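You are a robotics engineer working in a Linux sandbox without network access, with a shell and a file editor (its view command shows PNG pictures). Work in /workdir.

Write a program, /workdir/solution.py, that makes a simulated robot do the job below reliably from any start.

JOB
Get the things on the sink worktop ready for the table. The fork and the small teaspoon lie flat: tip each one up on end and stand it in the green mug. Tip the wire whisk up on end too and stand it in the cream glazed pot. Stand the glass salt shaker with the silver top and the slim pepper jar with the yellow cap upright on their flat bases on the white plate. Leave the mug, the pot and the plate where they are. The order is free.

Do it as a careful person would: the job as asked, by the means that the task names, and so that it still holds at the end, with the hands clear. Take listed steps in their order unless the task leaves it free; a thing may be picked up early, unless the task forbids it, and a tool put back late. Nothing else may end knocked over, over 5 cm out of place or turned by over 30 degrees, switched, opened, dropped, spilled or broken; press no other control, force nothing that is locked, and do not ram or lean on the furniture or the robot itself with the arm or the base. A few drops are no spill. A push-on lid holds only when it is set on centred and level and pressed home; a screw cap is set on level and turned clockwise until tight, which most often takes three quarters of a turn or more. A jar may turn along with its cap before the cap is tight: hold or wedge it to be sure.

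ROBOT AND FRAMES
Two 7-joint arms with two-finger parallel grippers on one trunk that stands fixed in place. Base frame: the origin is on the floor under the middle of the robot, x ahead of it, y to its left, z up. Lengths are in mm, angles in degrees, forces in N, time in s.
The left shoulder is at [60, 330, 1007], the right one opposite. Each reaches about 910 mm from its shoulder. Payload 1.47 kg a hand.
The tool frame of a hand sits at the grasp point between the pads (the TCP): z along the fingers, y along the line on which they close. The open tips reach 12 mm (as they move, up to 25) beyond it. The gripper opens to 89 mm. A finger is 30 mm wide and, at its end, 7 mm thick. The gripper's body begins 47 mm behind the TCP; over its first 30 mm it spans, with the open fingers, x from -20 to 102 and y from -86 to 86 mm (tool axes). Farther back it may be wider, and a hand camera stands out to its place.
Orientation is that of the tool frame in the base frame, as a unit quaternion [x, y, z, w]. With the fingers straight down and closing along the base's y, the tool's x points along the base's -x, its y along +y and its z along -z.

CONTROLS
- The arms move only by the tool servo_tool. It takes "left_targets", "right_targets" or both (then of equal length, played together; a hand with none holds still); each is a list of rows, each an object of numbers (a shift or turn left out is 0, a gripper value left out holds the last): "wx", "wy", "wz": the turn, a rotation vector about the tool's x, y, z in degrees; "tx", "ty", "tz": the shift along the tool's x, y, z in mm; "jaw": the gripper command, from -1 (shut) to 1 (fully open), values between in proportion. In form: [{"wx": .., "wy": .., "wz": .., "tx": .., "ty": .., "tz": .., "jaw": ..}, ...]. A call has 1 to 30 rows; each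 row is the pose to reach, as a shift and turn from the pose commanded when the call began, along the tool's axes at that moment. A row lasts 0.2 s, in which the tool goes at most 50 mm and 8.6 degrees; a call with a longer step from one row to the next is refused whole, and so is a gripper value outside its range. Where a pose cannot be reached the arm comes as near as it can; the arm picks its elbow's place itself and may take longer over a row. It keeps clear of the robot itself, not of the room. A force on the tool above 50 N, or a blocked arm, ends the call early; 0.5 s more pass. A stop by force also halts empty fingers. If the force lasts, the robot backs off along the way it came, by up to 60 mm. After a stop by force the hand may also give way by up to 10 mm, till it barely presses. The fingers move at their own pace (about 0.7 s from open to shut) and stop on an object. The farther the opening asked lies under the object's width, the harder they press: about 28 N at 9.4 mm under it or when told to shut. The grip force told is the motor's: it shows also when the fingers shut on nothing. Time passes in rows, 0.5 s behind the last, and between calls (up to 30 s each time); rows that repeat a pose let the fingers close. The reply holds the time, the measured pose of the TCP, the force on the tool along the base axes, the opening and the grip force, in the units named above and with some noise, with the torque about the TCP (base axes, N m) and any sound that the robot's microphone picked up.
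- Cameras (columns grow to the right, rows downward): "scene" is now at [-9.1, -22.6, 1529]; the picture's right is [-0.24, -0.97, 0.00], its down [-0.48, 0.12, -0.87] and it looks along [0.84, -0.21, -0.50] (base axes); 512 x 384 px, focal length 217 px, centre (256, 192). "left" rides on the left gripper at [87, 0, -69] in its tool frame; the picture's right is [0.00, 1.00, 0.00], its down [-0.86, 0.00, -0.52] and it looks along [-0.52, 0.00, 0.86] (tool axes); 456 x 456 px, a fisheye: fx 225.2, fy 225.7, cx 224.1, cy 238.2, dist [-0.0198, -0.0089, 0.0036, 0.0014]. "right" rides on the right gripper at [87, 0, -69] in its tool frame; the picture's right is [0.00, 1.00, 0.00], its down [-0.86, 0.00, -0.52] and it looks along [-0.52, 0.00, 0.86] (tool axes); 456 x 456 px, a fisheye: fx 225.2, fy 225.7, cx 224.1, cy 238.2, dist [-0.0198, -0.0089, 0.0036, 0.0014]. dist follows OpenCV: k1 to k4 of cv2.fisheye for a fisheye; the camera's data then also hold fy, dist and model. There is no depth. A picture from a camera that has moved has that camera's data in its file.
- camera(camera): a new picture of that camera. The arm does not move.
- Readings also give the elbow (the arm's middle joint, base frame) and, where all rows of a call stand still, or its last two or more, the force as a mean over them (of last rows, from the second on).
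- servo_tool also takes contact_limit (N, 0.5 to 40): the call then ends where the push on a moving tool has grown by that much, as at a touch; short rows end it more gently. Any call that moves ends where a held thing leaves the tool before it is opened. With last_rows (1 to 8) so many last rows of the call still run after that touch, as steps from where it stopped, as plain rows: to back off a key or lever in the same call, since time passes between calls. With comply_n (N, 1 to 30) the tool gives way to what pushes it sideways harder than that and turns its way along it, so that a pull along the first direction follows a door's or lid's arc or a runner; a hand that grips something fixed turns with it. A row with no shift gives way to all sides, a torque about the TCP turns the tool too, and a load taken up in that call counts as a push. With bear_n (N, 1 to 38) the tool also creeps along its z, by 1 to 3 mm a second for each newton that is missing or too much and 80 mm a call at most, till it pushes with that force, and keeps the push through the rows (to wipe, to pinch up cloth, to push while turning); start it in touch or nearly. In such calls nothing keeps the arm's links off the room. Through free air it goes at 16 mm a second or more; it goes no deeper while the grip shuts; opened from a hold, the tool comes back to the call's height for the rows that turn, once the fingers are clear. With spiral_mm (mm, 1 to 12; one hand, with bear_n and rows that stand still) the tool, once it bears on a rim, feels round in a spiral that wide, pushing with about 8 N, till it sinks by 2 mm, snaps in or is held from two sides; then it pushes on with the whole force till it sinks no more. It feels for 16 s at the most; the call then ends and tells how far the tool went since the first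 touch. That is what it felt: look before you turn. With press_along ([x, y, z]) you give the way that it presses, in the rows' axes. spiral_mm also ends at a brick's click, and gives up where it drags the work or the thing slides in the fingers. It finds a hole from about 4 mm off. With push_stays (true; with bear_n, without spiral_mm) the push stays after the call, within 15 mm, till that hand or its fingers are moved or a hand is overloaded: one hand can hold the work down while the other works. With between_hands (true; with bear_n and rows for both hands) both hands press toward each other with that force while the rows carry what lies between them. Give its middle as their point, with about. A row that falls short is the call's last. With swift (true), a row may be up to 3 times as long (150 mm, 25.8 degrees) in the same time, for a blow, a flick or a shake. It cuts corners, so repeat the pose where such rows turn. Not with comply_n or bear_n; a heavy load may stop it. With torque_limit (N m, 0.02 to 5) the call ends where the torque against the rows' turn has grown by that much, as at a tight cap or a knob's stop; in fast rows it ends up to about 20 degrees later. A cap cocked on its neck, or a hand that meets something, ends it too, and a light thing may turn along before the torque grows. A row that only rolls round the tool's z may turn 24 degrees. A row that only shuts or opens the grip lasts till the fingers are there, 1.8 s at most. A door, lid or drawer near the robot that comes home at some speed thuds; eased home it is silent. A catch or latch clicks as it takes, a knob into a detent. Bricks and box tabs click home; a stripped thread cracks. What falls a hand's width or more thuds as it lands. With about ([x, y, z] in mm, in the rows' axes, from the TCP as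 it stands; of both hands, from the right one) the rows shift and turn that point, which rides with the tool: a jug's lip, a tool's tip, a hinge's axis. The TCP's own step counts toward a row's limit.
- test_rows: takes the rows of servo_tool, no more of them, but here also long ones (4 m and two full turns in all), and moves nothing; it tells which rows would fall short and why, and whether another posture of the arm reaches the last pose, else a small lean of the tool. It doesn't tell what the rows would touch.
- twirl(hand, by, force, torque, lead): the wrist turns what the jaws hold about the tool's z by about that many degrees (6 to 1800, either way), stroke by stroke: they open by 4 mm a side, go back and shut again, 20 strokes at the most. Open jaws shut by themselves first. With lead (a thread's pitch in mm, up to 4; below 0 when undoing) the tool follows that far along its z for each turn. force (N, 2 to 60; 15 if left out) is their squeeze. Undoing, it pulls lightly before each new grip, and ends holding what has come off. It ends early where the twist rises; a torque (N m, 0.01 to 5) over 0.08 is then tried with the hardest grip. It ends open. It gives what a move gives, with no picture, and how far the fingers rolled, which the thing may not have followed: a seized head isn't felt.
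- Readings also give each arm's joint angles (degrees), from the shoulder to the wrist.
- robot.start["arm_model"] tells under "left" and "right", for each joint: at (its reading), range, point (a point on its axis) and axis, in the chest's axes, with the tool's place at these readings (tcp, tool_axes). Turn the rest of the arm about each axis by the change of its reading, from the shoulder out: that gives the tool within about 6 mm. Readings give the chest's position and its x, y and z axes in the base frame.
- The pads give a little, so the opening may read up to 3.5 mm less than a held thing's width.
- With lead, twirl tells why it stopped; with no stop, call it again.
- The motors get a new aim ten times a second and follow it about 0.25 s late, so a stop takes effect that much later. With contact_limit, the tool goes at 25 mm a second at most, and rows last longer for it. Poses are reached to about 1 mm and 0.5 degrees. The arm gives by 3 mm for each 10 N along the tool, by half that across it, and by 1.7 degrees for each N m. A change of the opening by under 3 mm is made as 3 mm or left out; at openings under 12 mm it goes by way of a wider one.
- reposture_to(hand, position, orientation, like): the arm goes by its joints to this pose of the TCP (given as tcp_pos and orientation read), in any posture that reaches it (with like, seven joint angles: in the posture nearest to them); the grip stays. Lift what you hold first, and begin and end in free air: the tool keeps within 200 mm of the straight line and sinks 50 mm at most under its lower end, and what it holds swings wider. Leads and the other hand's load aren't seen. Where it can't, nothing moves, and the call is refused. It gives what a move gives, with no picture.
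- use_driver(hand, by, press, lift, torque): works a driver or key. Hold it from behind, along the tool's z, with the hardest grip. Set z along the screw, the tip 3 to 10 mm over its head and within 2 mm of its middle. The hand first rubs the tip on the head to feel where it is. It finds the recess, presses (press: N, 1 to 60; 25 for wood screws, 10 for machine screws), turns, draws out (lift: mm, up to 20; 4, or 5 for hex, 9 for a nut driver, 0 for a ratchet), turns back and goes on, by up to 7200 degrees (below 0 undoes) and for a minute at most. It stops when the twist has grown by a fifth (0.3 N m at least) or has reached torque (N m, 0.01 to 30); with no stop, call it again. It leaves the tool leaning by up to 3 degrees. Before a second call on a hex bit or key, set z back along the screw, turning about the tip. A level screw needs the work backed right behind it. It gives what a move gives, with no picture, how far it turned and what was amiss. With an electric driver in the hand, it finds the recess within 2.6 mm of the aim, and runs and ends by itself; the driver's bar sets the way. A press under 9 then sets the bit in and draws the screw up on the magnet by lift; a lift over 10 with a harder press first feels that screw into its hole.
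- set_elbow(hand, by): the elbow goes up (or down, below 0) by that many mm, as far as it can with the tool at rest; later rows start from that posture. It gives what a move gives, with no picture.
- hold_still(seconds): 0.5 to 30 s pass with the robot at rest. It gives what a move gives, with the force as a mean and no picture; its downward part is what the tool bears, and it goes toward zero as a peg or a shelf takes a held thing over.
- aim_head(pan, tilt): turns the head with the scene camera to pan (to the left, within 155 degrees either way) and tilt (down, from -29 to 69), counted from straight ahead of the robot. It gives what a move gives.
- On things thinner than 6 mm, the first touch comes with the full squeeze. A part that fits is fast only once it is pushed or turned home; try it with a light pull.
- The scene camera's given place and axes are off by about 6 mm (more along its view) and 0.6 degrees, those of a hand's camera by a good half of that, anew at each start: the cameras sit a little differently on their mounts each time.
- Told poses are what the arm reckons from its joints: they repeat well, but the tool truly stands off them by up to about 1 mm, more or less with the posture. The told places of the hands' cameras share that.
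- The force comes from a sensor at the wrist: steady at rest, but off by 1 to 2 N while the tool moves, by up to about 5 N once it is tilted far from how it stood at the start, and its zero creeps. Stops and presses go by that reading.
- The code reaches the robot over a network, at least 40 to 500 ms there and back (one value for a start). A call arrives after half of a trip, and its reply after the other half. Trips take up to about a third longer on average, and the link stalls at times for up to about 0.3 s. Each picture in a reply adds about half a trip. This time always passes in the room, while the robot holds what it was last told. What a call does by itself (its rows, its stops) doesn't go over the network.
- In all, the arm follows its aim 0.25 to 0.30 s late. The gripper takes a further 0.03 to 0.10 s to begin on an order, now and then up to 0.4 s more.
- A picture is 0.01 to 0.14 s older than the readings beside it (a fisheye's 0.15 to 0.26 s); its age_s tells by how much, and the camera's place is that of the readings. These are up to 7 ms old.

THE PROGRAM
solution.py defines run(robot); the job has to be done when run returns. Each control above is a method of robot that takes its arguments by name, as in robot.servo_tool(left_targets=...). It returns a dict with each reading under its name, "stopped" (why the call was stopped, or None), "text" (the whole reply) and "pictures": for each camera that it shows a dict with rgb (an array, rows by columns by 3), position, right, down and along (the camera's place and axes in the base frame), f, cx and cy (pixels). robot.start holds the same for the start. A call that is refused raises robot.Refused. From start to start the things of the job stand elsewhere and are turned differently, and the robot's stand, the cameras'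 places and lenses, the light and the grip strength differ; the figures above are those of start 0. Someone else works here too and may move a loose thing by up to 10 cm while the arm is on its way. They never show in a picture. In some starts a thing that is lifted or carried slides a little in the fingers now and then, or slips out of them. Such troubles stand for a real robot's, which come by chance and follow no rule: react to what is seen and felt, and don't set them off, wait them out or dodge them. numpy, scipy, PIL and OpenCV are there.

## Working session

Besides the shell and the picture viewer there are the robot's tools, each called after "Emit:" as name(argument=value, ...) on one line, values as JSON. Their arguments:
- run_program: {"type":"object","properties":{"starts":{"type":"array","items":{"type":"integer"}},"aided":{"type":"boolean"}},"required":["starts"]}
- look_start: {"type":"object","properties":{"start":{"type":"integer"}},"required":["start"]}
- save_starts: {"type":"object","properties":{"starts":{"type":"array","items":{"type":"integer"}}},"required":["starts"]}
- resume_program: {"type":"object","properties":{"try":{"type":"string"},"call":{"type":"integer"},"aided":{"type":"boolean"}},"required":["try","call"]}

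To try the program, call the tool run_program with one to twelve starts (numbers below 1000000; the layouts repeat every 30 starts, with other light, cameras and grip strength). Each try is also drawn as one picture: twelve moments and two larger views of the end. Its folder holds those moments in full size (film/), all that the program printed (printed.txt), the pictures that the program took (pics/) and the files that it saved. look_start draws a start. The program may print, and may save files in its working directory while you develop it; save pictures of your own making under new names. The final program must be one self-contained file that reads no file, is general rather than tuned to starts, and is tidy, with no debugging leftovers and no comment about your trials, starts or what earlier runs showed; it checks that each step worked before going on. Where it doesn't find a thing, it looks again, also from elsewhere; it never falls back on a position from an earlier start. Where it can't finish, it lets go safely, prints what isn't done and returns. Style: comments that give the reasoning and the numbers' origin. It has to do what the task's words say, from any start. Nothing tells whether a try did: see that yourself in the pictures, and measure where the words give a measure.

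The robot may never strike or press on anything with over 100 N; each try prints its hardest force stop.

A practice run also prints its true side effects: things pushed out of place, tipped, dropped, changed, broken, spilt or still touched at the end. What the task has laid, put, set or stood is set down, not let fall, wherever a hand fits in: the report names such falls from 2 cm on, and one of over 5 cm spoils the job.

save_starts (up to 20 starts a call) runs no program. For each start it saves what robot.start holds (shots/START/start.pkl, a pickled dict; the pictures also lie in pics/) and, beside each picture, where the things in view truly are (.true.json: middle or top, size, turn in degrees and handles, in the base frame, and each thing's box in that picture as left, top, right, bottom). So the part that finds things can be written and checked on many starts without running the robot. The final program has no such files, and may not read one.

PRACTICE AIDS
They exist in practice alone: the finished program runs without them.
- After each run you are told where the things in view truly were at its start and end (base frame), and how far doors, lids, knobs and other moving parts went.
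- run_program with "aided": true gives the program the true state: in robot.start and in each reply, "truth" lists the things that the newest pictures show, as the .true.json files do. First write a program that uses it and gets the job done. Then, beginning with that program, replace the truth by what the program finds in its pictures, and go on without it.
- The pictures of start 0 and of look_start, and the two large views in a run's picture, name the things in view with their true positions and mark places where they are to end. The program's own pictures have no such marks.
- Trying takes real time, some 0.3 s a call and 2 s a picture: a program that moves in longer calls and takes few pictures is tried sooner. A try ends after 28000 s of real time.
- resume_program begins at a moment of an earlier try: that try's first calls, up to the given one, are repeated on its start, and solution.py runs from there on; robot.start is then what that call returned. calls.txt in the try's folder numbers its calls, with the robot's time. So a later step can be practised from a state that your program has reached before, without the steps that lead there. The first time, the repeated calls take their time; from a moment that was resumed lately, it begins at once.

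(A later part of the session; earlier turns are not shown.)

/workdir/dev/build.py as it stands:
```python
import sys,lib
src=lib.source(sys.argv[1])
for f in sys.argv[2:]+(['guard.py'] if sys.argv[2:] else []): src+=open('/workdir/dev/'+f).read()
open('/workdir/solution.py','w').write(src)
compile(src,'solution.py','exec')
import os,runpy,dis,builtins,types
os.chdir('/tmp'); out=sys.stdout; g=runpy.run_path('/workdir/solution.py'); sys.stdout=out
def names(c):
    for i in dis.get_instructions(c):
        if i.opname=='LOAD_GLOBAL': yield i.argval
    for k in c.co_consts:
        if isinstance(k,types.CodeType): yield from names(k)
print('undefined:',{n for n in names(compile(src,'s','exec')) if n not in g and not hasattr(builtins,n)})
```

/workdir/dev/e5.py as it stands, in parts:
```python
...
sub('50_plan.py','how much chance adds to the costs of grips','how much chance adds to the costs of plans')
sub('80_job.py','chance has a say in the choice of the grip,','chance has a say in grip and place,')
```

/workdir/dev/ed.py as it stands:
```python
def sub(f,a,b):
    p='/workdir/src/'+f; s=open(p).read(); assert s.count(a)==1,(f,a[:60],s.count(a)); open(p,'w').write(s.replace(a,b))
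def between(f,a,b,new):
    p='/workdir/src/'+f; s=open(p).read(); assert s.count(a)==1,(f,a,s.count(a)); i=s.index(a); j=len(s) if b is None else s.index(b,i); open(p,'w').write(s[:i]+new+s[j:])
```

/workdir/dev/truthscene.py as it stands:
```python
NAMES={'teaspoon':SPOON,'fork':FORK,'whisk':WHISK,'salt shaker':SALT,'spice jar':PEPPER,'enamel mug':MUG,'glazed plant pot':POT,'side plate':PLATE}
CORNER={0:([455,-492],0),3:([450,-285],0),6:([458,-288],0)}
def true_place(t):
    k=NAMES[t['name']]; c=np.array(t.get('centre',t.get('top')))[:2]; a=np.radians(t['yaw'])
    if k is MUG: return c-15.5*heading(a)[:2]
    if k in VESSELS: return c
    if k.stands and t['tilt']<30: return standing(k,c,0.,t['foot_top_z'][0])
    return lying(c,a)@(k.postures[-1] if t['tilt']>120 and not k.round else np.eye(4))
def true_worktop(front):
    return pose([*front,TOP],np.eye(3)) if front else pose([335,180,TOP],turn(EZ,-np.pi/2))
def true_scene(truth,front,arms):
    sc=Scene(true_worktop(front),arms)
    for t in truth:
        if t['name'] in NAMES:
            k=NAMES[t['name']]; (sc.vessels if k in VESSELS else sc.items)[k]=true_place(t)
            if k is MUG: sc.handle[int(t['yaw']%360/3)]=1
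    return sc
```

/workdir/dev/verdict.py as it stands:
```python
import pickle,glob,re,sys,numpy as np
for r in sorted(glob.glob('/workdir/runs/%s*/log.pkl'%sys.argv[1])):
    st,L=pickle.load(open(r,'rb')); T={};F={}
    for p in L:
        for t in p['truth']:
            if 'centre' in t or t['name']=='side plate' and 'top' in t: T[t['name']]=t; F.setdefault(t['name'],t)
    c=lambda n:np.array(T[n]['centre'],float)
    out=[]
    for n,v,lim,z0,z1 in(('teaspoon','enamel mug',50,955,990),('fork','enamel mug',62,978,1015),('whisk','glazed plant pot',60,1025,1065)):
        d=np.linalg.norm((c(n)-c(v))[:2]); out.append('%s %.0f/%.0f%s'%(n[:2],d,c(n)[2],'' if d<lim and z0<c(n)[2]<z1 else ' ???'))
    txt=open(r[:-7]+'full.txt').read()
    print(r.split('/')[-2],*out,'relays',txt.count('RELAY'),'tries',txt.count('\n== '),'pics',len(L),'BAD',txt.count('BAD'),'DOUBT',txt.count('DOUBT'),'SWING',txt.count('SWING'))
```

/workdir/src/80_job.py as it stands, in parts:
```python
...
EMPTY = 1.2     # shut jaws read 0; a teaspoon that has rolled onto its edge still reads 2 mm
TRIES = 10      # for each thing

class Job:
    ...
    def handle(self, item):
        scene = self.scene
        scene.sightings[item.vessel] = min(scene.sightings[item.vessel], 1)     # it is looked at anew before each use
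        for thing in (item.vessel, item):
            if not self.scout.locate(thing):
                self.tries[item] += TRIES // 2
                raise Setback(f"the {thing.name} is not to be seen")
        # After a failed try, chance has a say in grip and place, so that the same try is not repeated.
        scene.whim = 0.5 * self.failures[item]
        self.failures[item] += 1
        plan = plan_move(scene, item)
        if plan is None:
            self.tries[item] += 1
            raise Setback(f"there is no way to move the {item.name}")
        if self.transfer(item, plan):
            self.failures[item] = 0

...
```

View /workdir/pics/a.png

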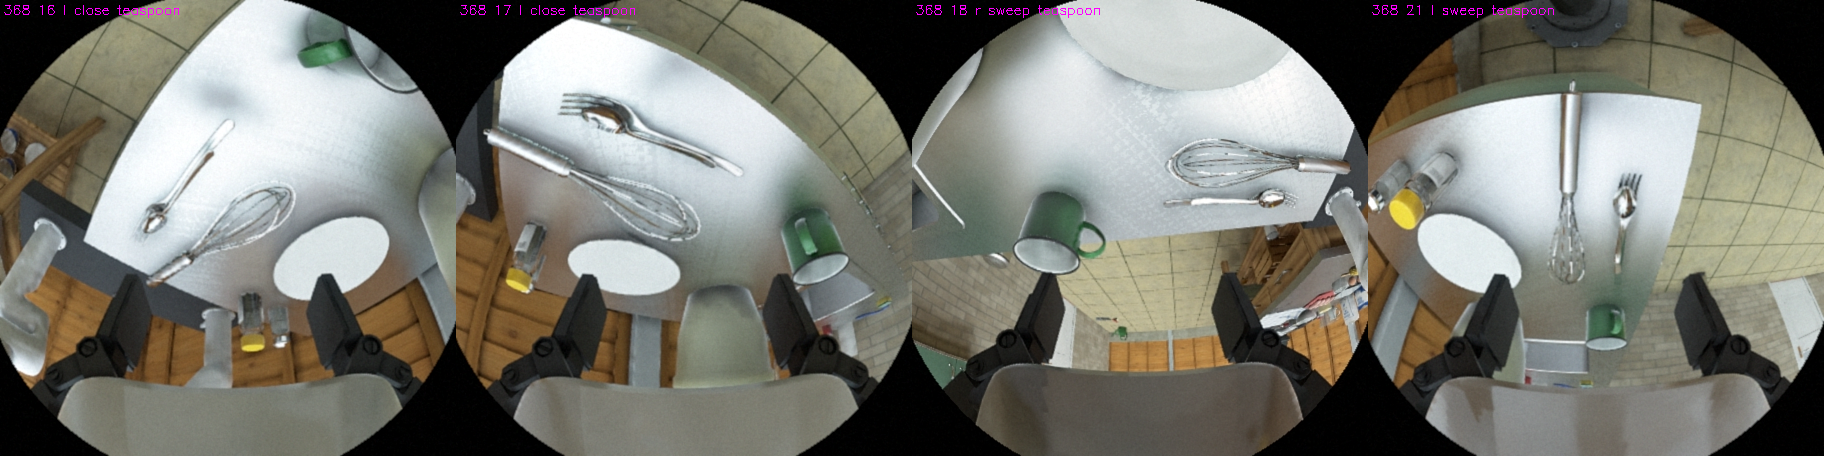

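```bash
cd /workdir/dev; export OMP_NUM_THREADS=1; python3 - <<'E'
from ed import sub
sub('80_job.py','TRIES = 10      # for each thing','TRIES = 15      # for each thing; a search that does not find it counts as a third of them')
sub('80_job.py','self.tries[item] += TRIES // 2','self.tries[item] += TRIES // 3')
E
grep -n TRIES ../src/80_job.py; python3 build.py 99 truthscene.py logger.py
```

```text
150:TRIES = 15      # for each thing; a search that does not find it counts as a third of them
336:                self.tries[item] += TRIES // 3
353:        while left := [item for item in ITEMS if item not in self.scene.placed and self.tries[item] < TRIES]:
undefined: set()
```

Emit:
run_program(starts=[374,375,376,377,378,379,380,381,382,383,384,385], aided=true)

```text
start 374: the program ran to its end; ended at 654 s after 339 calls; force stops 0; side effects: none; picture: runs/035_start374/film.png
truly, at the start (base frame, mm): teaspoon middle [514.0, 143.0, 917.0], turned 147.0 degrees; enamel mug middle [812.0, 60.0, 950.0], turned -72.0 degrees; fork middle [540.0, 22.0, 921.0], turned -180.0 degrees; whisk middle [540.0, -43.0, 937.0], turned -180.0 degrees; glazed plant pot middle [891.0, -158.0, 1017.0], turned 73.0 degrees; spice jar middle [446.0, -296.0, 960.0], turned -55.0 degrees; side plate top [623.0, -330.0, 916.0], turned 89.0 degrees; salt shaker middle [450.0, -132.0, 954.0], turned 25.0 degrees; lid middle [446.0, -296.0, 1004.0], turned -55.0 degrees
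truly, at the end (base frame, mm): teaspoon middle [816.0, 62.0, 966.0], turned 155.0 degrees; enamel mug middle [812.0, 60.0, 950.0], turned -72.0 degrees; fork middle [844.0, 75.0, 991.0], turned 167.0 degrees; whisk middle [865.0, -150.0, 1035.0], turned -14.0 degrees; glazed plant pot middle [891.0, -158.0, 1017.0], turned 73.0 degrees; spice jar middle [600.0, -307.0, 966.0], turned -30.0 degrees; side plate top [623.0, -330.0, 916.0], turned 89.0 degrees; salt shaker middle [647.0, -353.0, 960.0], turned 30.0 degrees
truly, parts that move: sink unit cupboard door turns from 0 (shut) to 94 (open) degrees: 0 at the start, 0 to 0 on the way, 0 at the end
the pot has been moved
the whisk is taken back
END clock 654.4 real 1115 cpu 115

start 375: the program ran to its end; ended at 675 s after 342 calls; force stops 0; side effects: none; picture: runs/035_start375/film.png
truly, at the start (base frame, mm): teaspoon middle [352.0, 128.0, 917.0], turned 106.0 degrees; enamel mug middle [864.0, 58.0, 950.0], turned -126.0 degrees; fork middle [542.0, 51.0, 921.0], turned -1.0 degrees; whisk middle [490.0, -19.0, 937.0], turned -180.0 degrees; glazed plant pot middle [824.0, -182.0, 1017.0], turned -125.0 degrees; spice jar middle [347.0, -358.0, 960.0], turned -161.0 degrees; side plate top [532.0, -263.0, 916.0], turned -13.0 degrees; salt shaker middle [338.0, -144.0, 954.0], turned -151.0 degrees; lid middle [347.0, -358.0, 1004.0], turned -161.0 degrees
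truly, at the end (base frame, mm): enamel mug middle [865.0, 56.0, 950.0], turned -125.0 degrees; fork middle [895.0, 42.0, 989.0], turned 141.0 degrees; whisk middle [803.0, -180.0, 1041.0], turned -29.0 degrees; glazed plant pot middle [824.0, -182.0, 1017.0], turned -125.0 degrees; spice jar middle [511.0, -244.0, 966.0], turned -136.0 degrees; side plate top [532.0, -263.0, 916.0], turned -13.0 degrees; salt shaker middle [555.0, -281.0, 960.0], turned -133.0 degrees
truly, parts that move: tap lever turns from 0 (shut) to 40 (open) degrees: -0 at the start, -0 to -0 on the way, -0 at the end; sink unit cupboard door turns from 0 (shut) to 94 (open) degrees: 0 at the start, 0 to 0 on the way, 0 at the end; tap spout turns from 0 (shut) to 60 (open) degrees: 0 at the start, 0 to 0 on the way, 0 at the end
  STOP stopped in row 1 (left hand): the held thing left the tool; the commanded pose is now the measured one
the teaspoon slipped out
END clock 675.1 real 1111 cpu 127

start 376: the program ran to its end; ended at 824 s after 440 calls; force stops 0; side effects: none; picture: runs/035_start376/film.png
truly, at the start (base frame, mm): teaspoon middle [448.0, 133.0, 917.0], turned 179.0 degrees; enamel mug middle [838.0, 49.0, 950.0], turned 13.0 degrees; fork middle [501.0, 85.0, 921.0], turned -180.0 degrees; whisk middle [596.0, -7.0, 937.0], turned 180.0 degrees; glazed plant pot middle [827.0, -273.0, 1017.0], turned 140.0 degrees; spice jar middle [396.0, -347.0, 960.0], turned -26.0 degrees; side plate top [553.0, -196.0, 916.0], turned 178.0 degrees; salt shaker middle [384.0, -223.0, 954.0], turned 31.0 degrees; lid middle [396.0, -347.0, 1004.0], turned -26.0 degrees
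truly, at the end (base frame, mm): teaspoon middle [838.0, 47.0, 966.0], turned -165.0 degrees; enamel mug middle [838.0, 53.0, 950.0], turned 13.0 degrees; fork middle [857.0, 63.0, 991.0], turned -168.0 degrees; whisk middle [802.0, -266.0, 1035.0], turned -15.0 degrees; glazed plant pot middle [827.0, -273.0, 1017.0], turned 140.0 degrees; spice jar middle [526.0, -196.0, 966.0], turned -1.0 degrees; side plate top [553.0, -196.0, 916.0], turned 178.0 degrees; salt shaker middle [582.0, -197.0, 960.0], turned 57.0 degrees
truly, parts that move: sink unit cupboard door turns from 0 (shut) to 94 (open) degrees: 0 at the start, 0 to 0 on the way, 0 at the end
the mug has been moved
the fork is taken back
the fork is not where it was
END clock 823.9 real 1472 cpu 183

start 377: the program ran to its end; ended at 575 s after 342 calls; force stops 0; side effects: none; picture: runs/035_start377/film.png
truly, at the start (base frame, mm): teaspoon middle [540.0, 176.0, 917.0], turned -180.0 degrees; enamel mug middle [891.0, 101.0, 950.0], turned -15.0 degrees; fork middle [650.0, 128.0, 921.0], turned -1.0 degrees; whisk middle [540.0, 56.0, 937.0], turned 180.0 degrees; glazed plant pot middle [875.0, -157.0, 1017.0], turned -143.0 degrees; spice jar middle [646.0, -89.0, 960.0], turned -95.0 degrees; side plate top [509.0, -308.0, 916.0], turned -155.0 degrees; salt shaker middle [386.0, -83.0, 954.0], turned 111.0 degrees
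truly, at the end (base frame, mm): enamel mug middle [892.0, 101.0, 950.0], turned -14.0 degrees; fork middle [888.0, 72.0, 988.0], turned 119.0 degrees; whisk middle [849.0, -155.0, 1041.0], turned 28.0 degrees; glazed plant pot middle [875.0, -157.0, 1017.0], turned -143.0 degrees; spice jar middle [490.0, -289.0, 966.0], turned -118.0 degrees; side plate top [509.0, -308.0, 916.0], turned -155.0 degrees; salt shaker middle [529.0, -327.0, 960.0], turned 95.0 degrees
truly, parts that move: sink unit cupboard door turns from 0 (shut) to 94 (open) degrees: 0 at the start, 0 to 0 on the way, 0 at the end; tap lever turns from 0 (shut) to 40 (open) degrees: -0 at the start, -0 to -0 on the way, -0 at the end; tap spout turns from 0 (shut) to 60 (open) degrees: 0 at the start, 0 to 0 on the way, 0 at the end
END clock 575.0 real 1080 cpu 134

start 378: the program ran to its end; ended at 490 s after 294 calls; force stops 0; side effects: none; picture: runs/035_start378/film.png
truly, at the start (base frame, mm): teaspoon middle [645.0, 140.0, 917.0], turned -16.0 degrees; enamel mug middle [889.0, 79.0, 950.0], turned 89.0 degrees; fork middle [490.0, 46.0, 921.0], turned -180.0 degrees; whisk middle [440.0, -11.0, 937.0], turned 179.0 degrees; glazed plant pot middle [848.0, -156.0, 1017.0], turned 8.0 degrees; spice jar middle [338.0, -94.0, 960.0], turned -174.0 degrees; side plate top [588.0, -199.0, 916.0], turned 18.0 degrees; salt shaker middle [364.0, -292.0, 954.0], turned 10.0 degrees; lid middle [338.0, -94.0, 1004.0], turned -174.0 degrees
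truly, at the end (base frame, mm): enamel mug middle [889.0, 79.0, 950.0], turned 89.0 degrees; fork middle [847.0, 55.0, 1011.0], turned 14.0 degrees; whisk middle [830.0, -145.0, 1040.0], turned -43.0 degrees; glazed plant pot middle [848.0, -156.0, 1017.0], turned 8.0 degrees; spice jar middle [560.0, -200.0, 966.0], turned 146.0 degrees; side plate top [588.0, -199.0, 916.0], turned 18.0 degrees; salt shaker middle [619.0, -200.0, 960.0], turned 39.0 degrees
truly, parts that move: sink unit cupboard door turns from 0 (shut) to 94 (open) degrees: 0 at the start, 0 to 0 on the way, 0 at the end; tap spout turns from 0 (shut) to 60 (open) degrees: 0 at the start, 0 to 0 on the way, 0 at the end
END clock 490.1 real 918 cpu 103

start 379: the program ran to its end; ended at 544 s after 297 calls; force stops 0; side effects: none; picture: runs/035_start379/film.png
truly, at the start (base frame, mm): teaspoon middle [647.0, 159.0, 917.0], turned 5.0 degrees; enamel mug middle [858.0, 94.0, 950.0], turned 173.0 degrees; fork middle [540.0, 114.0, 921.0], turned -180.0 degrees; whisk middle [540.0, 49.0, 937.0], turned -180.0 degrees; glazed plant pot middle [857.0, -223.0, 1017.0], turned 9.0 degrees; spice jar middle [457.0, -307.0, 960.0], turned -64.0 degrees; side plate top [615.0, -169.0, 916.0], turned 178.0 degrees; salt shaker middle [398.0, 128.0, 954.0], turned -130.0 degrees; lid middle [457.0, -307.0, 1004.0], turned -64.0 degrees
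truly, at the end (base frame, mm): enamel mug middle [863.0, 94.0, 950.0], turned 172.0 degrees; fork middle [909.0, 81.0, 987.0], turned 158.0 degrees; whisk middle [835.0, -219.0, 1038.0], turned -15.0 degrees; glazed plant pot middle [857.0, -223.0, 1017.0], turned 9.0 degrees; spice jar middle [586.0, -170.0, 966.0], turned -39.0 degrees; side plate top [615.0, -169.0, 916.0], turned 178.0 degrees; salt shaker middle [645.0, -170.0, 960.0], turned -165.0 degrees
truly, parts that move: sink unit cupboard door turns from 0 (shut) to 94 (open) degrees: 0 at the start, 0 to 0 on the way, 0 at the end
END clock 544.0 real 960 cpu 100

start 380: the program ran to its end; ended at 584 s after 332 calls; force stops 0; side effects: none; picture: runs/035_start380/film.png
truly, at the start (base frame, mm): teaspoon middle [680.0, 167.0, 917.0], turned -170.0 degrees; enamel mug middle [886.0, 108.0, 950.0], turned -120.0 degrees; fork middle [577.0, 85.0, 921.0], turned -180.0 degrees; whisk middle [577.0, 20.0, 937.0], turned -180.0 degrees; glazed plant pot middle [892.0, -136.0, 1017.0], turned -74.0 degrees; spice jar middle [392.0, -277.0, 960.0], turned 71.0 degrees; side plate top [611.0, -237.0, 916.0], turned -98.0 degrees; salt shaker middle [395.0, -24.0, 954.0], turned 6.0 degrees; lid middle [392.0, -277.0, 1004.0], turned 71.0 degrees
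truly, at the end (base frame, mm): enamel mug middle [886.0, 108.0, 950.0], turned -120.0 degrees; fork middle [871.0, 160.0, 1010.0], turned -58.0 degrees; whisk middle [875.0, -136.0, 1041.0], turned 3.0 degrees; glazed plant pot middle [892.0, -136.0, 1017.0], turned -74.0 degrees; spice jar middle [580.0, -237.0, 966.0], turned 81.0 degrees; side plate top [611.0, -237.0, 916.0], turned -98.0 degrees; salt shaker middle [641.0, -237.0, 960.0], turned -29.0 degrees
truly, parts that move: sink unit cupboard door turns from 0 (shut) to 94 (open) degrees: 0 at the start, 0 to 0 on the way, 0 at the end
the fingers met something over the fork
END clock 583.9 real 1053 cpu 120

start 381: the program ran to its end; ended at 579 s after 335 calls; force stops 0; side effects: none; picture: runs/035_start381/film.png
truly, at the start (base frame, mm): teaspoon middle [509.0, 140.0, 917.0], turned -180.0 degrees; enamel mug middle [815.0, 124.0, 950.0], turned -11.0 degrees; fork middle [569.0, 85.0, 921.0], turned -177.0 degrees; whisk middle [509.0, 20.0, 937.0], turned 180.0 degrees; glazed plant pot middle [863.0, -132.0, 1017.0], turned 135.0 degrees; spice jar middle [415.0, -375.0, 960.0], turned 106.0 degrees; side plate top [556.0, -141.0, 916.0], turned -78.0 degrees; salt shaker middle [389.0, -70.0, 954.0], turned 90.0 degrees; lid middle [415.0, -375.0, 1004.0], turned 106.0 degrees
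truly, at the end (base frame, mm): teaspoon middle [831.0, 117.0, 978.0], turned 164.0 degrees; enamel mug middle [815.0, 124.0, 950.0], turned -11.0 degrees; fork middle [828.0, 145.0, 987.0], turned -148.0 degrees; whisk middle [852.0, -145.0, 1042.0], turned 55.0 degrees; glazed plant pot middle [863.0, -132.0, 1017.0], turned 135.0 degrees; spice jar middle [527.0, -142.0, 966.0], turned -139.0 degrees; side plate top [556.0, -141.0, 916.0], turned -78.0 degrees; salt shaker middle [587.0, -142.0, 960.0], turned 75.0 degrees
truly, parts that move: sink unit cupboard door turns from 0 (shut) to 94 (open) degrees: 0 at the start, 0 to 0 on the way, 0 at the end; tap spout turns from 0 (shut) to 60 (open) degrees: 0 at the start, 0 to 0 on the way, 0 at the end; tap lever turns from 0 (shut) to 40 (open) degrees: -0 at the start, -0 to -0 on the way, -0 at the end
the mug has been moved
the fork is taken back
END clock 578.5 real 1043 cpu 123

start 382: the program ran to its end; ended at 742 s after 350 calls; force stops 0; side effects: none; picture: runs/035_start382/film.png
truly, at the start (base frame, mm): teaspoon middle [663.0, 139.0, 917.0], turned 54.0 degrees; enamel mug middle [919.0, 80.0, 950.0], turned -3.0 degrees; fork middle [537.0, -90.0, 921.0], turned -151.0 degrees; whisk middle [500.0, 20.0, 937.0], turned -180.0 degrees; glazed plant pot middle [805.0, -192.0, 1017.0], turned -169.0 degrees; spice jar middle [385.0, -305.0, 960.0], turned -29.0 degrees; side plate top [542.0, -277.0, 916.0], turned -80.0 degrees; salt shaker middle [407.0, 113.0, 954.0], turned 170.0 degrees; lid middle [385.0, -305.0, 1004.0], turned -29.0 degrees
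truly, at the end (base frame, mm): enamel mug middle [919.0, 80.0, 950.0], turned -2.0 degrees; fork middle [911.0, 114.0, 989.0], turned -87.0 degrees; whisk middle [821.0, -170.0, 1035.0], turned -122.0 degrees; glazed plant pot middle [805.0, -192.0, 1017.0], turned -169.0 degrees; spice jar middle [511.0, -276.0, 966.0], turned -24.0 degrees; side plate top [542.0, -277.0, 916.0], turned -80.0 degrees; salt shaker middle [573.0, -277.0, 960.0], turned 101.0 degrees
truly, parts that move: sink unit cupboard door turns from 0 (shut) to 94 (open) degrees: 0 at the start, 0 to 0 on the way, 0 at the end
the fork is taken back
END clock 742.0 real 1205 cpu 118

start 383: the program ran to its end; ended at 623 s after 373 calls; force stops 0; side effects: none; picture: runs/035_start383/film.png
truly, at the start (base frame, mm): teaspoon middle [435.0, 114.0, 917.0], turned -24.0 degrees; enamel mug middle [862.0, 88.0, 950.0], turned 89.0 degrees; fork middle [681.0, 81.0, 921.0], turned 113.0 degrees; whisk middle [540.0, -103.0, 937.0], turned -180.0 degrees; glazed plant pot middle [867.0, -308.0, 1017.0], turned -157.0 degrees; spice jar middle [409.0, -333.0, 960.0], turned -55.0 degrees; side plate top [590.0, -293.0, 916.0], turned 90.0 degrees; salt shaker middle [396.0, -191.0, 954.0], turned 19.0 degrees; lid middle [409.0, -333.0, 1004.0], turned -55.0 degrees
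truly, at the end (base frame, mm): teaspoon middle [888.0, 53.0, 977.0], turned 136.0 degrees; enamel mug middle [862.0, 87.0, 950.0], turned 89.0 degrees; fork middle [875.0, 43.0, 986.0], turned 117.0 degrees; whisk middle [849.0, -297.0, 1042.0], turned -56.0 degrees; glazed plant pot middle [867.0, -308.0, 1017.0], turned -157.0 degrees; spice jar middle [562.0, -293.0, 966.0], turned -51.0 degrees; side plate top [590.0, -293.0, 916.0], turned 90.0 degrees; salt shaker middle [621.0, -292.0, 960.0], turned 20.0 degrees
truly, parts that move: sink unit cupboard door turns from 0 (shut) to 94 (open) degrees: 0 at the start, 0 to 0 on the way, 0 at the end; tap spout turns from 0 (shut) to 60 (open) degrees: 0 at the start, 0 to 0 on the way, 0 at the end; tap lever turns from 0 (shut) to 40 (open) degrees: -0 at the start, -0 to -0 on the way, -0 at the end
END clock 623.1 real 1093 cpu 123

start 384: the program ran to its end; ended at 479 s after 281 calls; force stops 0; side effects: none; picture: runs/035_start384/film.png
truly, at the start (base frame, mm): teaspoon middle [709.0, 105.0, 917.0], turned 13.0 degrees; enamel mug middle [810.0, 0.0, 950.0], turned 8.0 degrees; fork middle [512.0, 123.0, 921.0], turned 176.0 degrees; whisk middle [497.0, -41.0, 937.0], turned -170.0 degrees; glazed plant pot middle [776.0, -248.0, 1017.0], turned -10.0 degrees; spice jar middle [416.0, -405.0, 960.0], turned -40.0 degrees; side plate top [540.0, -258.0, 916.0], turned 90.0 degrees; salt shaker middle [370.0, -135.0, 954.0], turned -106.0 degrees; lid middle [416.0, -405.0, 1004.0], turned -40.0 degrees
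truly, at the end (base frame, mm): enamel mug middle [811.0, 1.0, 950.0], turned 7.0 degrees; fork middle [829.0, 0.0, 987.0], turned 178.0 degrees; whisk middle [791.0, -240.0, 1042.0], turned -154.0 degrees; glazed plant pot middle [776.0, -248.0, 1017.0], turned -10.0 degrees; spice jar middle [510.0, -259.0, 966.0], turned -15.0 degrees; side plate top [540.0, -258.0, 916.0], turned 90.0 degrees; salt shaker middle [570.0, -258.0, 960.0], turned -96.0 degrees
truly, parts that move: tap spout turns from 0 (shut) to 60 (open) degrees: 0 at the start, 0 to 0 on the way, 0 at the end; tap lever turns from 0 (shut) to 40 (open) degrees: -0 at the start, -0 to -0 on the way, -0 at the end
END clock 479.0 real 886 cpu 89

start 385: the program ran to its end; ended at 913 s after 478 calls; force stops 0; side effects: none; picture: runs/035_start385/film.png
truly, at the start (base frame, mm): teaspoon middle [399.0, 91.0, 917.0], turned -79.0 degrees; enamel mug middle [936.0, 89.0, 950.0], turned -14.0 degrees; fork middle [540.0, 31.0, 921.0], turned -180.0 degrees; whisk middle [540.0, -34.0, 937.0], turned -180.0 degrees; glazed plant pot middle [883.0, -156.0, 1017.0], turned -91.0 degrees; spice jar middle [418.0, -258.0, 960.0], turned 153.0 degrees; side plate top [590.0, -224.0, 916.0], turned 90.0 degrees; salt shaker middle [446.0, -136.0, 954.0], turned -147.0 degrees; lid middle [418.0, -258.0, 1004.0], turned 153.0 degrees
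truly, at the end (base frame, mm): teaspoon middle [921.0, 125.0, 979.0], turned -76.0 degrees; enamel mug middle [936.0, 88.0, 950.0], turned -14.0 degrees; fork middle [954.0, 87.0, 987.0], turned 174.0 degrees; whisk middle [861.0, -161.0, 1041.0], turned -14.0 degrees; glazed plant pot middle [883.0, -156.0, 1017.0], turned -91.0 degrees; spice jar middle [569.0, -204.0, 966.0], turned 178.0 degrees; side plate top [590.0, -224.0, 916.0], turned 90.0 degrees; salt shaker middle [612.0, -245.0, 960.0], turned -148.0 degrees
truly, parts that move: sink unit cupboard door turns from 0 (shut) to 94 (open) degrees: 0 at the start, 0 to 0 on the way, 0 at the end
the arm cannot carry the teaspoon from this posture
the whisk is not where it was
  STOP stopped in row 5 (left hand): the held thing left the tool; the commanded pose is now the measured one
the fork slipped out
the mug has been moved
the fork is taken back
  STOP stopped in row 8 (left hand): the held thing left the tool; the commanded pose is now the measured one
the fork slipped out
END clock 912.9 real 1584 cpu 178
```

```bash
cd /workdir/dev; python3 verdict.py 035; for s in 378 380; do grep -n 'inside\|lowered\|== fork\|== tea' ../runs/035_start$s/full.txt | cut -c1-190; done; grep -n 'inside\|lowered\|== fork\|== tea\|above' ../runs/034_start370/full.txt | cut -c1-190 | head -12;  grep -n 'inside\|lowered\|== fork\|== tea' ../runs/035_start382/full.txt | cut -c1-190
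```

```text
035_start374 te 4/966 fo 35/991 wh 27/1035 relays 0 tries 6 pics 77 BAD 1 DOUBT 0 SWING 0
035_start375 te 24/966 fo 33/989 wh 21/1041 relays 0 tries 5 pics 80 BAD 0 DOUBT 0 SWING 0
035_start376 te 6/966 fo 21/991 wh 26/1035 relays 1 tries 8 pics 100 BAD 5 DOUBT 0 SWING 0
035_start377 te 16/976 fo 29/988 wh 26/1041 relays 1 tries 6 pics 76 BAD 0 DOUBT 0 SWING 0
035_start378 te 37/970 fo 48/1011 wh 21/1040 relays 0 tries 5 pics 71 BAD 0 DOUBT 0 SWING 0
035_start379 te 45/977 fo 48/987 wh 22/1038 relays 0 tries 5 pics 67 BAD 0 DOUBT 0 SWING 0
035_start380 te 28/968 fo 54/1010 wh 17/1041 relays 0 tries 6 pics 77 BAD 2 DOUBT 1 SWING 0
035_start381 te 17/978 fo 25/987 wh 17/1042 relays 0 tries 6 pics 83 BAD 2 DOUBT 0 SWING 0
035_start382 te 48/979 fo 35/989 wh 27/1035 relays 0 tries 6 pics 79 BAD 0 DOUBT 0 SWING 0
035_start383 te 43/977 fo 46/986 wh 21/1042 relays 0 tries 5 pics 75 BAD 0 DOUBT 0 SWING 0
035_start384 te 31/978 fo 18/987 wh 17/1042 relays 0 tries 5 pics 67 BAD 0 DOUBT 0 SWING 0
035_start385 te 40/979 fo 18/987 wh 23/1041 relays 1 tries 11 pics 110 BAD 2 DOUBT 1 SWING 0
35:== teaspoon left  try 1 open 34 at [645.3 140.7 910. ] to [888.1  37.3 979.3] up [ -8.9 -33.   94. ] tool z [   0.   -0. -100.] [ 71.4 -68.2 -15.9]
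46:  lowered True [-0.1  0.  -0.9] w 8.9
54:      inside teaspoon 0.21 ('err', array([ 4.,  0., -0.]), 'true rel', array([  1., -23.,  60.]), 'tilt', 55)
57:== fork left  try 1 open 36 at [488.1  46.2 910. ] to [ 860.2   58.7 1014.1] up [-16.8  -4.5  98.5] tool z [-20.8  -0.  -97.8] [96.2 25.8  9.4]
68:  lowered True [ 0.1 -0.1 -0.2] w 9.6
76:      inside fork 0.11 ('err', array([ 42., -14., -37.]), 'true rel', array([-40., -10., 101.]), 'tilt', 105)
77:      inside teaspoon 0.28 ('err', array([-42.,  13.,  26.]), 'true rel', array([  1., -23.,  60.]), 'tilt', 55)
81:      inside fork 0.34 ('err', array([ 2.,  2., -6.]), 'true rel', array([-40.,  -9., 101.]), 'tilt', 105)
82:      inside teaspoon 0.26 ('err', array([ 2.,  5., -2.]), 'true rel', array([  1., -22.,  60.]), 'tilt', 55)
96:  lowered True [ 0.7 -0.3 -0.1] w 20.9
123:  lowered True [0.1 0.2 1.5] w 37.7
149:  lowered True [-0.1  0.2  1. ] w 41.5
41:== teaspoon left  try 1 open 34 at [681.3 166.4 910. ] to [929.4 122.2 977.8] up [34.2 -0.  94. ] tool z [ 13.7   2.2 -99. ] [ 98.1  -0.  -19.6]
52:  lowered True [-0.4 -0.6  0.7] w 8.0
60:      inside teaspoon 0.33 ('err', array([1., 3., 5.]), 'true rel', array([18.,  2., 58.]), 'tilt', 52)
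63:== fork left  try 1 open 36 at [575.6  84.8 910. ] to [ 881.3  146.  1014.9] up [-15.    8.7  98.5] tool z [-20.8   0.1 -97.8] [ 49.9 -86.4   7.1]
77:== fork left  try 2 open 24 at [575.2  85.3 910. ] to [ 879.4  146.2 1014.1] up [-8.7 15.  98.5] tool z [-20.8  -0.3 -97.8] [ 49.8 -86.2   9.4]
88:  lowered True [-0.3  0.5 -0.3] w 9.6
96:      inside fork 0.19 ('err', array([ 35.,   5., -16.]), 'true rel', array([-22.,  37., 100.]), 'tilt', 109)
97:      inside teaspoon 0.33 ('err', array([ 2., -1., -2.]), 'true rel', array([17.,  0., 58.]), 'tilt', 58)
111:  lowered True [ 1.   0.1 -0.1] w 20.8
138:  lowered True [ 0.5  0.1 -0. ] w 37.1
164:  lowered True [-0.2 -0.4  0.9] w 41.9
51:== teaspoon left  try 1 open 34 at [563.5 133.3 910. ] to [922.5 126.9 977.8] up [ 29.6 -17.1  94. ] tool z [   0.    0. -100.] [ 81.7 -47.2 -33. ]
58:  ~ [25] above w 8.8 ('in-hand off', array([-2.4,  0.9,  0.6]), 'tilt', 71, [1008.0, 1145.0])
63:  lowered False [-0.1  1.3 47.7] w 0.0
91:      inside teaspoon 0.15 ('err', array([0., 0., 2.]), 'true rel', array([ 29., -19.,  69.]), 'tilt', 70)
94:== fork left  try 1 open 36 at [708.6 104.4 910. ] to [ 862.1  141.3 1014.1] up [-16.8  -4.5  98.5] tool z [  5.3 -20.1 -97.8] [96.2 25.8  9.4]
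101:  ~ [44] above w 9.6 ('in-hand off', array([ 1.5,  0.7, -1.2]), 'tilt', 107, [1014.0, 1207.0])
105:  lowered True [-0.  -0.3 -0.3] w 9.6
113:      inside fork 0.30 ('err', array([ 3.,  2., -4.]), 'true rel', array([-43., -11.,  99.]), 'tilt', 111)
114:      inside teaspoon 0.21 ('err', array([-1.,  2.,  2.]), 'true rel', array([ 30., -20.,  69.]), 'tilt', 70)
124:  ~ [54] above w 20.8 ('in-hand off', array([0.2, 1. , 0.2]), 'tilt', 114, [1144.0, 1430.0])
128:  lowered True [-0.2  0.7  0.9] w 20.8
151:  ~ [66] above w 37.2 ('in-hand off', array([-2. , -0.3,  2.3]), 'tilt', 1, [950.0, 1039.0])
31:== teaspoon left  try 1 open 34 at [659.8 134.9 910. ] to [884.4  60.9 980.9] up [-29.6 -17.1  94. ] tool z [   0.    0. -100.] [ 49.6 -86.8   1.2]
42:  lowered True [-0.2 -1.3  1.6] w 9.1
50:      inside teaspoon 0.12 ('err', array([-20.,  34.,  21.]), 'true rel', array([-22., -20.,  69.]), 'tilt', 88)
53:== fork left  try 1 open 36 at [531.9 -94.4 910. ] to [ 891.8   59.7 1014.1] up [-16.8  -4.5  98.5] tool z [-18.1 -10.2 -97.8] [96.2 25.8  9.4]
64:  lowered False [-0.1 -0.7 42.6] w 9.6
74:      inside teaspoon 0.36 ('err', array([ 4.,  1., -4.]), 'true rel', array([-10., -30.,  67.]), 'tilt', 71)
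77:== fork left  try 2 open 36 at [532.6 -92.1 910. ] to [ 913.6  111.9 1011.8] up [-8.9 33.  94. ] tool z [  -0.   -0. -100.] [94.6 29.9 12.1]
88:  lowered True [ 0.1 -0.4  0.3] w 9.6
96:      inside fork 0.22 ('err', array([-1., -3., -6.]), 'true rel', array([10., 33., 79.]), 'tilt', 55)
97:      inside teaspoon 0.10 ('err', array([-11.,  39.,  20.]), 'true rel', array([-27., -18.,  69.]), 'tilt', 82)
101:      inside fork 0.25 ('err', array([-3., -4., -6.]), 'true rel', array([ 9., 33., 79.]), 'tilt', 55)
102:      inside teaspoon 0.11 ('err', array([-2., 37., -9.]), 'true rel', array([-28., -18.,  69.]), 'tilt', 82)
116:  lowered True [-0.8  0.   1.3] w 20.9
143:  lowered True [0.6 0.4 0.6] w 37.2
169:  lowered True [ 0.  -0.3  0.4] w 41.5
```

```bash
cd /workdir/dev; sed -n '61,80p' ../runs/035_start380/full.txt | cut -c1-170; echo; grep -v '^  \[' ../runs/035_start376/full.txt | cut -c1-150 | sed -n '18,72p'
```

```text
  [27] left close mug t=195
     *mug         1->2 stay 0.29/0.9 seek 0.28/0.9 err [0. 2.] handle [8] 8.0
== fork left  try 1 open 36 at [575.6  84.8 910. ] to [ 881.3  146.  1014.9] up [-15.    8.7  98.5] tool z [-20.8   0.1 -97.8] [ 49.9 -86.4   7.1]
  [28] left hover fork t=207
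     *fork        2->3 stay 0.32/1.0 seek 0.33/1.0 err [-1.  0. -0.]
  withdrawn gap 68
the fingers met something over the fork
  [29] left close fork t=220
     *fork        1->2 stay 0.20/1.0 seek 0.21/1.0 err [-2.  0.  1.]
      DOUBT whisk err [ 42. -28.   3.] BAD
  [30] left close whisk t=226
     *whisk       1->1 stay -0.11/1.0 seek 0.18/1.0 err [-2.  4. -1.]
  [31] left close whisk t=232
     *whisk       1->2 stay 0.13/0.9 seek 0.13/0.9 err [-3.  3.  1.]
  [32] left close mug t=236
     *mug         1->2 stay 0.25/0.7 seek 0.25/0.6 err [-1.  1.] handle [8] 8.0
== fork left  try 2 open 24 at [575.2  85.3 910. ] to [ 879.4  146.2 1014.1] up [-8.7 15.  98.5] tool z [-20.8  -0.3 -97.8] [ 49.8 -86.2   9.4]
  [33] left hover fork t=247
     *fork        2->3 stay 0.31/1.0 seek 0.35/1.0 err [-2.  0.  0.]
  [34] left before fork t=259

     *fork        0->1 seek 0.35/1.0 err [-0. -0.  0.]
     *fork        1->2 stay 0.27/1.0 seek 0.28/1.0 err [-1.  1.  1.]
     *teaspoon    0->1 seek 0.38/1.0 err [0. 1. 1.]
     *teaspoon    1->2 stay 0.37/1.0 seek 0.37/1.0 err [-0.  1.  0.]
     *mug         1->2 stay 0.34/0.9 seek 0.35/0.9 err [-2.  1.] handle [0] 0.4
== teaspoon right  try 1 open 34 at [447.5 133.7 910. ] to [856.1  56.  977.8] up [33.   8.9 94. ] tool z [  -0.    0. -100.] [ 91.2  24.4 -33. ]
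     *teaspoon    2->3 stay 0.38/1.0 seek 0.38/1.0 err [-0. -0.  1.]
     *teaspoon    3->4 stay 0.29/0.9 seek 0.29/0.9 err [-0. -0.  1.]
  shut 9.2 t 172.9
  carried 19 rows, raised 0.0 t 177.3
  ~ [20] above w 9.2 ('in-hand off', array([-2.1, -0.1, -0.3]), 'tilt', 71, [1009.0, 1146.0])
      moved mug False 0.08 0.08/0.5 0.08 0.08/0.5 [-1. -0.] err [-2.  1.]
  lowered True [-0.4  0.   0.4] w 9.2
      moved mug False 0.07 0.07/0.3 0.07 0.07/0.3 [-9. -0.] err [-2.  1.]
  withdrawn gap 73
     *mug         2->3 stay 0.36/1.0 seek 0.36/1.0 err [-0.  0.] handle [0] 0.4
      inside teaspoon 0.34 ('err', array([ 1., -0.,  0.]), 'true rel', array([13.,  2., 55.]), 'tilt', 48)
     *mug         1->2 stay 0.38/0.9 seek 0.38/0.9 err [-1. -1.] handle [0] 0.4
== fork left  try 1 open 36 at [499.8  85.8 910. ] to [ 795.    50.8 1011.2] up [-29.6 -17.1  94. ] tool z [-40.7  -0.5 -91.4] [86.4 49.9  5.9]
     *fork        2->3 stay 0.39/1.0 seek 0.39/1.0 err [-1.  0.  0.]
     *fork        3->4 stay 0.31/0.9 seek 0.32/0.9 err [0. 0. 0.]
  shut 9.7 t 247.1
  carried 22 rows, raised 0.0 t 252.1
  ~ [30] above w 9.7 ('in-hand off', array([ 1.5, -0.5,  0.3]), 'tilt', 118, [1012.0, 1195.0])
      moved mug True 0.00 0.00/0.0 0.06 0.06/0.5 [0. 0.] err [-16. 140.] BAD
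the mug has been moved
the fork is taken back
  withdrawn gap 79
     *mug         1->1 stay -0.16/0.8 seek 0.39/1.0 err [2. 4.] handle [ 0  1  2  3  4  5  6  7  8  9 10 11] 0.4
     *mug         1->2 stay 0.37/1.0 seek 0.38/1.0 err [1. 3.] handle [0] 0.4
     *fork        0->1 seek 0.26/1.0 err [1. 0. 0.]
     *fork        1->2 stay 0.26/1.0 seek 0.26/1.0 err [-1. -0.  0.]
     *mug         2->3 stay 0.38/1.0 seek 0.38/1.0 err [-1.  2.] handle [0] 0.4
      inside teaspoon 0.37 ('err', array([ 0.,  1., -2.]), 'true rel', array([14.,  1., 55.]), 'tilt', 48)
     *mug         1->2 stay 0.38/0.9 seek 0.38/0.9 err [-1. -0.] handle [0] 0.4
== fork left  try 2 open 36 at [501.   84.9 910. ] to [ 813.5   70.1 1014.9] up [ 4.5 16.8 98.5] tool z [-20.8  -0.  -97.8] [ 25.8 -96.4   7.1]
     *fork        2->3 stay 0.40/1.0 seek 0.44/1.0 err [-1.  0.  0.]
     *fork        3->1 stay 0.04/0.9 seek 0.31/0.9 FLIPPED err [-1. -0.  1.]
  withdrawn gap 88
the fork is not where it was
     *fork        1->2 stay 0.27/1.0 seek 0.32/1.0 FLIPPED err [1. 0. 0.]
     *pot         1->2 stay 0.31/1.0 seek 0.31/1.0 err [0. 0.]
== whisk left RELAY try 1 open 47 at [594.4  -6.  910. ] to [559.6 -29.2 910. ] up [ 86.4 -49.9  -6.5] tool z [ 20.8   0.1 -97.8] [ 18.  -10.4 -97.8]
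     *whisk       2->3 stay 0.38/1.0 seek 0.38/1.0 err [-2.  1.  0.]
     *whisk       3->4 stay 0.31/0.9 seek 0.31/0.9 err [-2.  1.  1.]
  shut 20.0 t 391.7
  carried 6 rows, raised 0.0 t 393.6
  ~ [46] above w 20.0 ('in-hand off', array([2. , 0.2, 1.6]), 'tilt', 0, [923.0, 978.0])
  lowered True [ 0.4 -0.  -1.1] w 20.0
  withdrawn gap 89
     *whisk       0->1 seek 0.14/1.0 err [  30.  142. -140.] BAD
     *whisk       1->0 stay 0.04/1.0 seek 0.11/1.0 err [  30.  142. -140.] BAD
     *whisk       0->0 seek 0.04/1.0 err [  30.  142. -140.] BAD
     *whisk       0->0 seek 0.08/0.9 err [  30.  142. -140.] BAD
     *whisk       0->1 seek 0.32/0.8 err [2. 2. 1.]
```

```bash
cd /workdir/runs; grep -h -c '' /dev/null; for d in 0{2,3}*_start*; do [ -f $d/full.txt ] && grep -H 'moved .* True' $d/full.txt | sed 's/\/full.txt://' | cut -c1-140; done; ls -d 0{2,3}*_start* | cut -c1-3 | uniq -c; cat ../dev/t_moved.py
```

```text
0
027_start344      moved pot True 0.12 0.12/1.0 0.19 0.19/1.0 [0. 0.] err [ 24. -18.] BAD
027_start344      moved pot True 0.13 0.13/1.0 0.21 0.21/1.0 [0. 0.] err [ 34. -13.] BAD
035_start374      moved pot True 0.13 0.13/1.0 0.19 0.19/1.0 [0. 0.] err [ 27. -31.] BAD
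035_start376      moved mug True 0.00 0.00/0.0 0.06 0.06/0.5 [0. 0.] err [-16. 140.] BAD
035_start381      moved mug True 0.00 0.00/0.0 0.05 0.05/0.1 [0. 0.] err [-28.  43.] BAD
035_start385      moved mug True 0.00 0.00/0.0 0.06 0.06/0.2 [0. 0.] err [-23.  83.] BAD
     12 020
      2 022
     12 023
      2 024
      4 025
     12 026
     12 027
     12 028
      1 029
      1 030
      4 031
      1 032
      6 033
     12 034
     12 035
from per import *
import per
rng=np.random.default_rng(0); rows=[]
for r in RUNS:
    if not re.search('02[23]_',r): continue
    st,L=log(r); w=find_worktop(start_views(st))[0]; w=find_worktop([view(p) for p in L[:4]],w)[0]; n=0
    for i,p in enumerate(L[:-1]):
        if p['tag'].startswith('watch') and p['tag']!='watch ' and p['camera']=='left':
            k={v.name:v for v in VESSELS}[p['tag'][6:]]; n+=1
            if k is not MUG: continue
            sc=S(w)
            for o in VESSELS: sc.note(o,lying(true_place(truth_of(L[:i+1],o)),0.),2)
            vs=[view(p),view(L[i+1])]; tr=sc.frame_of(k); R=rate(sc,k,vs)
            print(max(green_lead(v,tr[None,:3,3])[0] for v in vs).round(2),end=" ")
            for gk in (0,1.2,2.5) if k is MUG else (0,):
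                per.GK=gk; fit=seek(sc,R,tr); 
                for d in (0,30,40,60,90):
                  for _ in range(1 if d==0 else 2):
                    fr=shifted(tr,d*heading(rng.uniform(0,7))); stay=Fit(sc,R,fr)
                    rows.append((VESSELS.index(k),gk,d,stay.total,fit.total,stray(k,fit.frame,fr),stray(k,fit.frame,tr),fit.seen,stay.seen))
pickle.dump(np.array(rows),open('mv.pkl','wb'))
R=np.array(rows)
for k,gk in ((0,0),(0,1.2),(0,2.5)):
  for d in (0,30,40,60,90):
    m=R[(R[:,0]==k)&(R[:,1]==gk)&(R[:,2]==d)]; P=lambda x:np.percentile(x,[0,5,25,50,95,100])
    print(k,gk,d,len(m),'lead',P(m[:,4]-m[:,3]),'ratio',P(m[:,3]/m[:,4])[[3,4,5]],*(('fit',P(m[:,4])[:4],'err',P(m[:,6])[3:].round()) if d==0 else ()))
```

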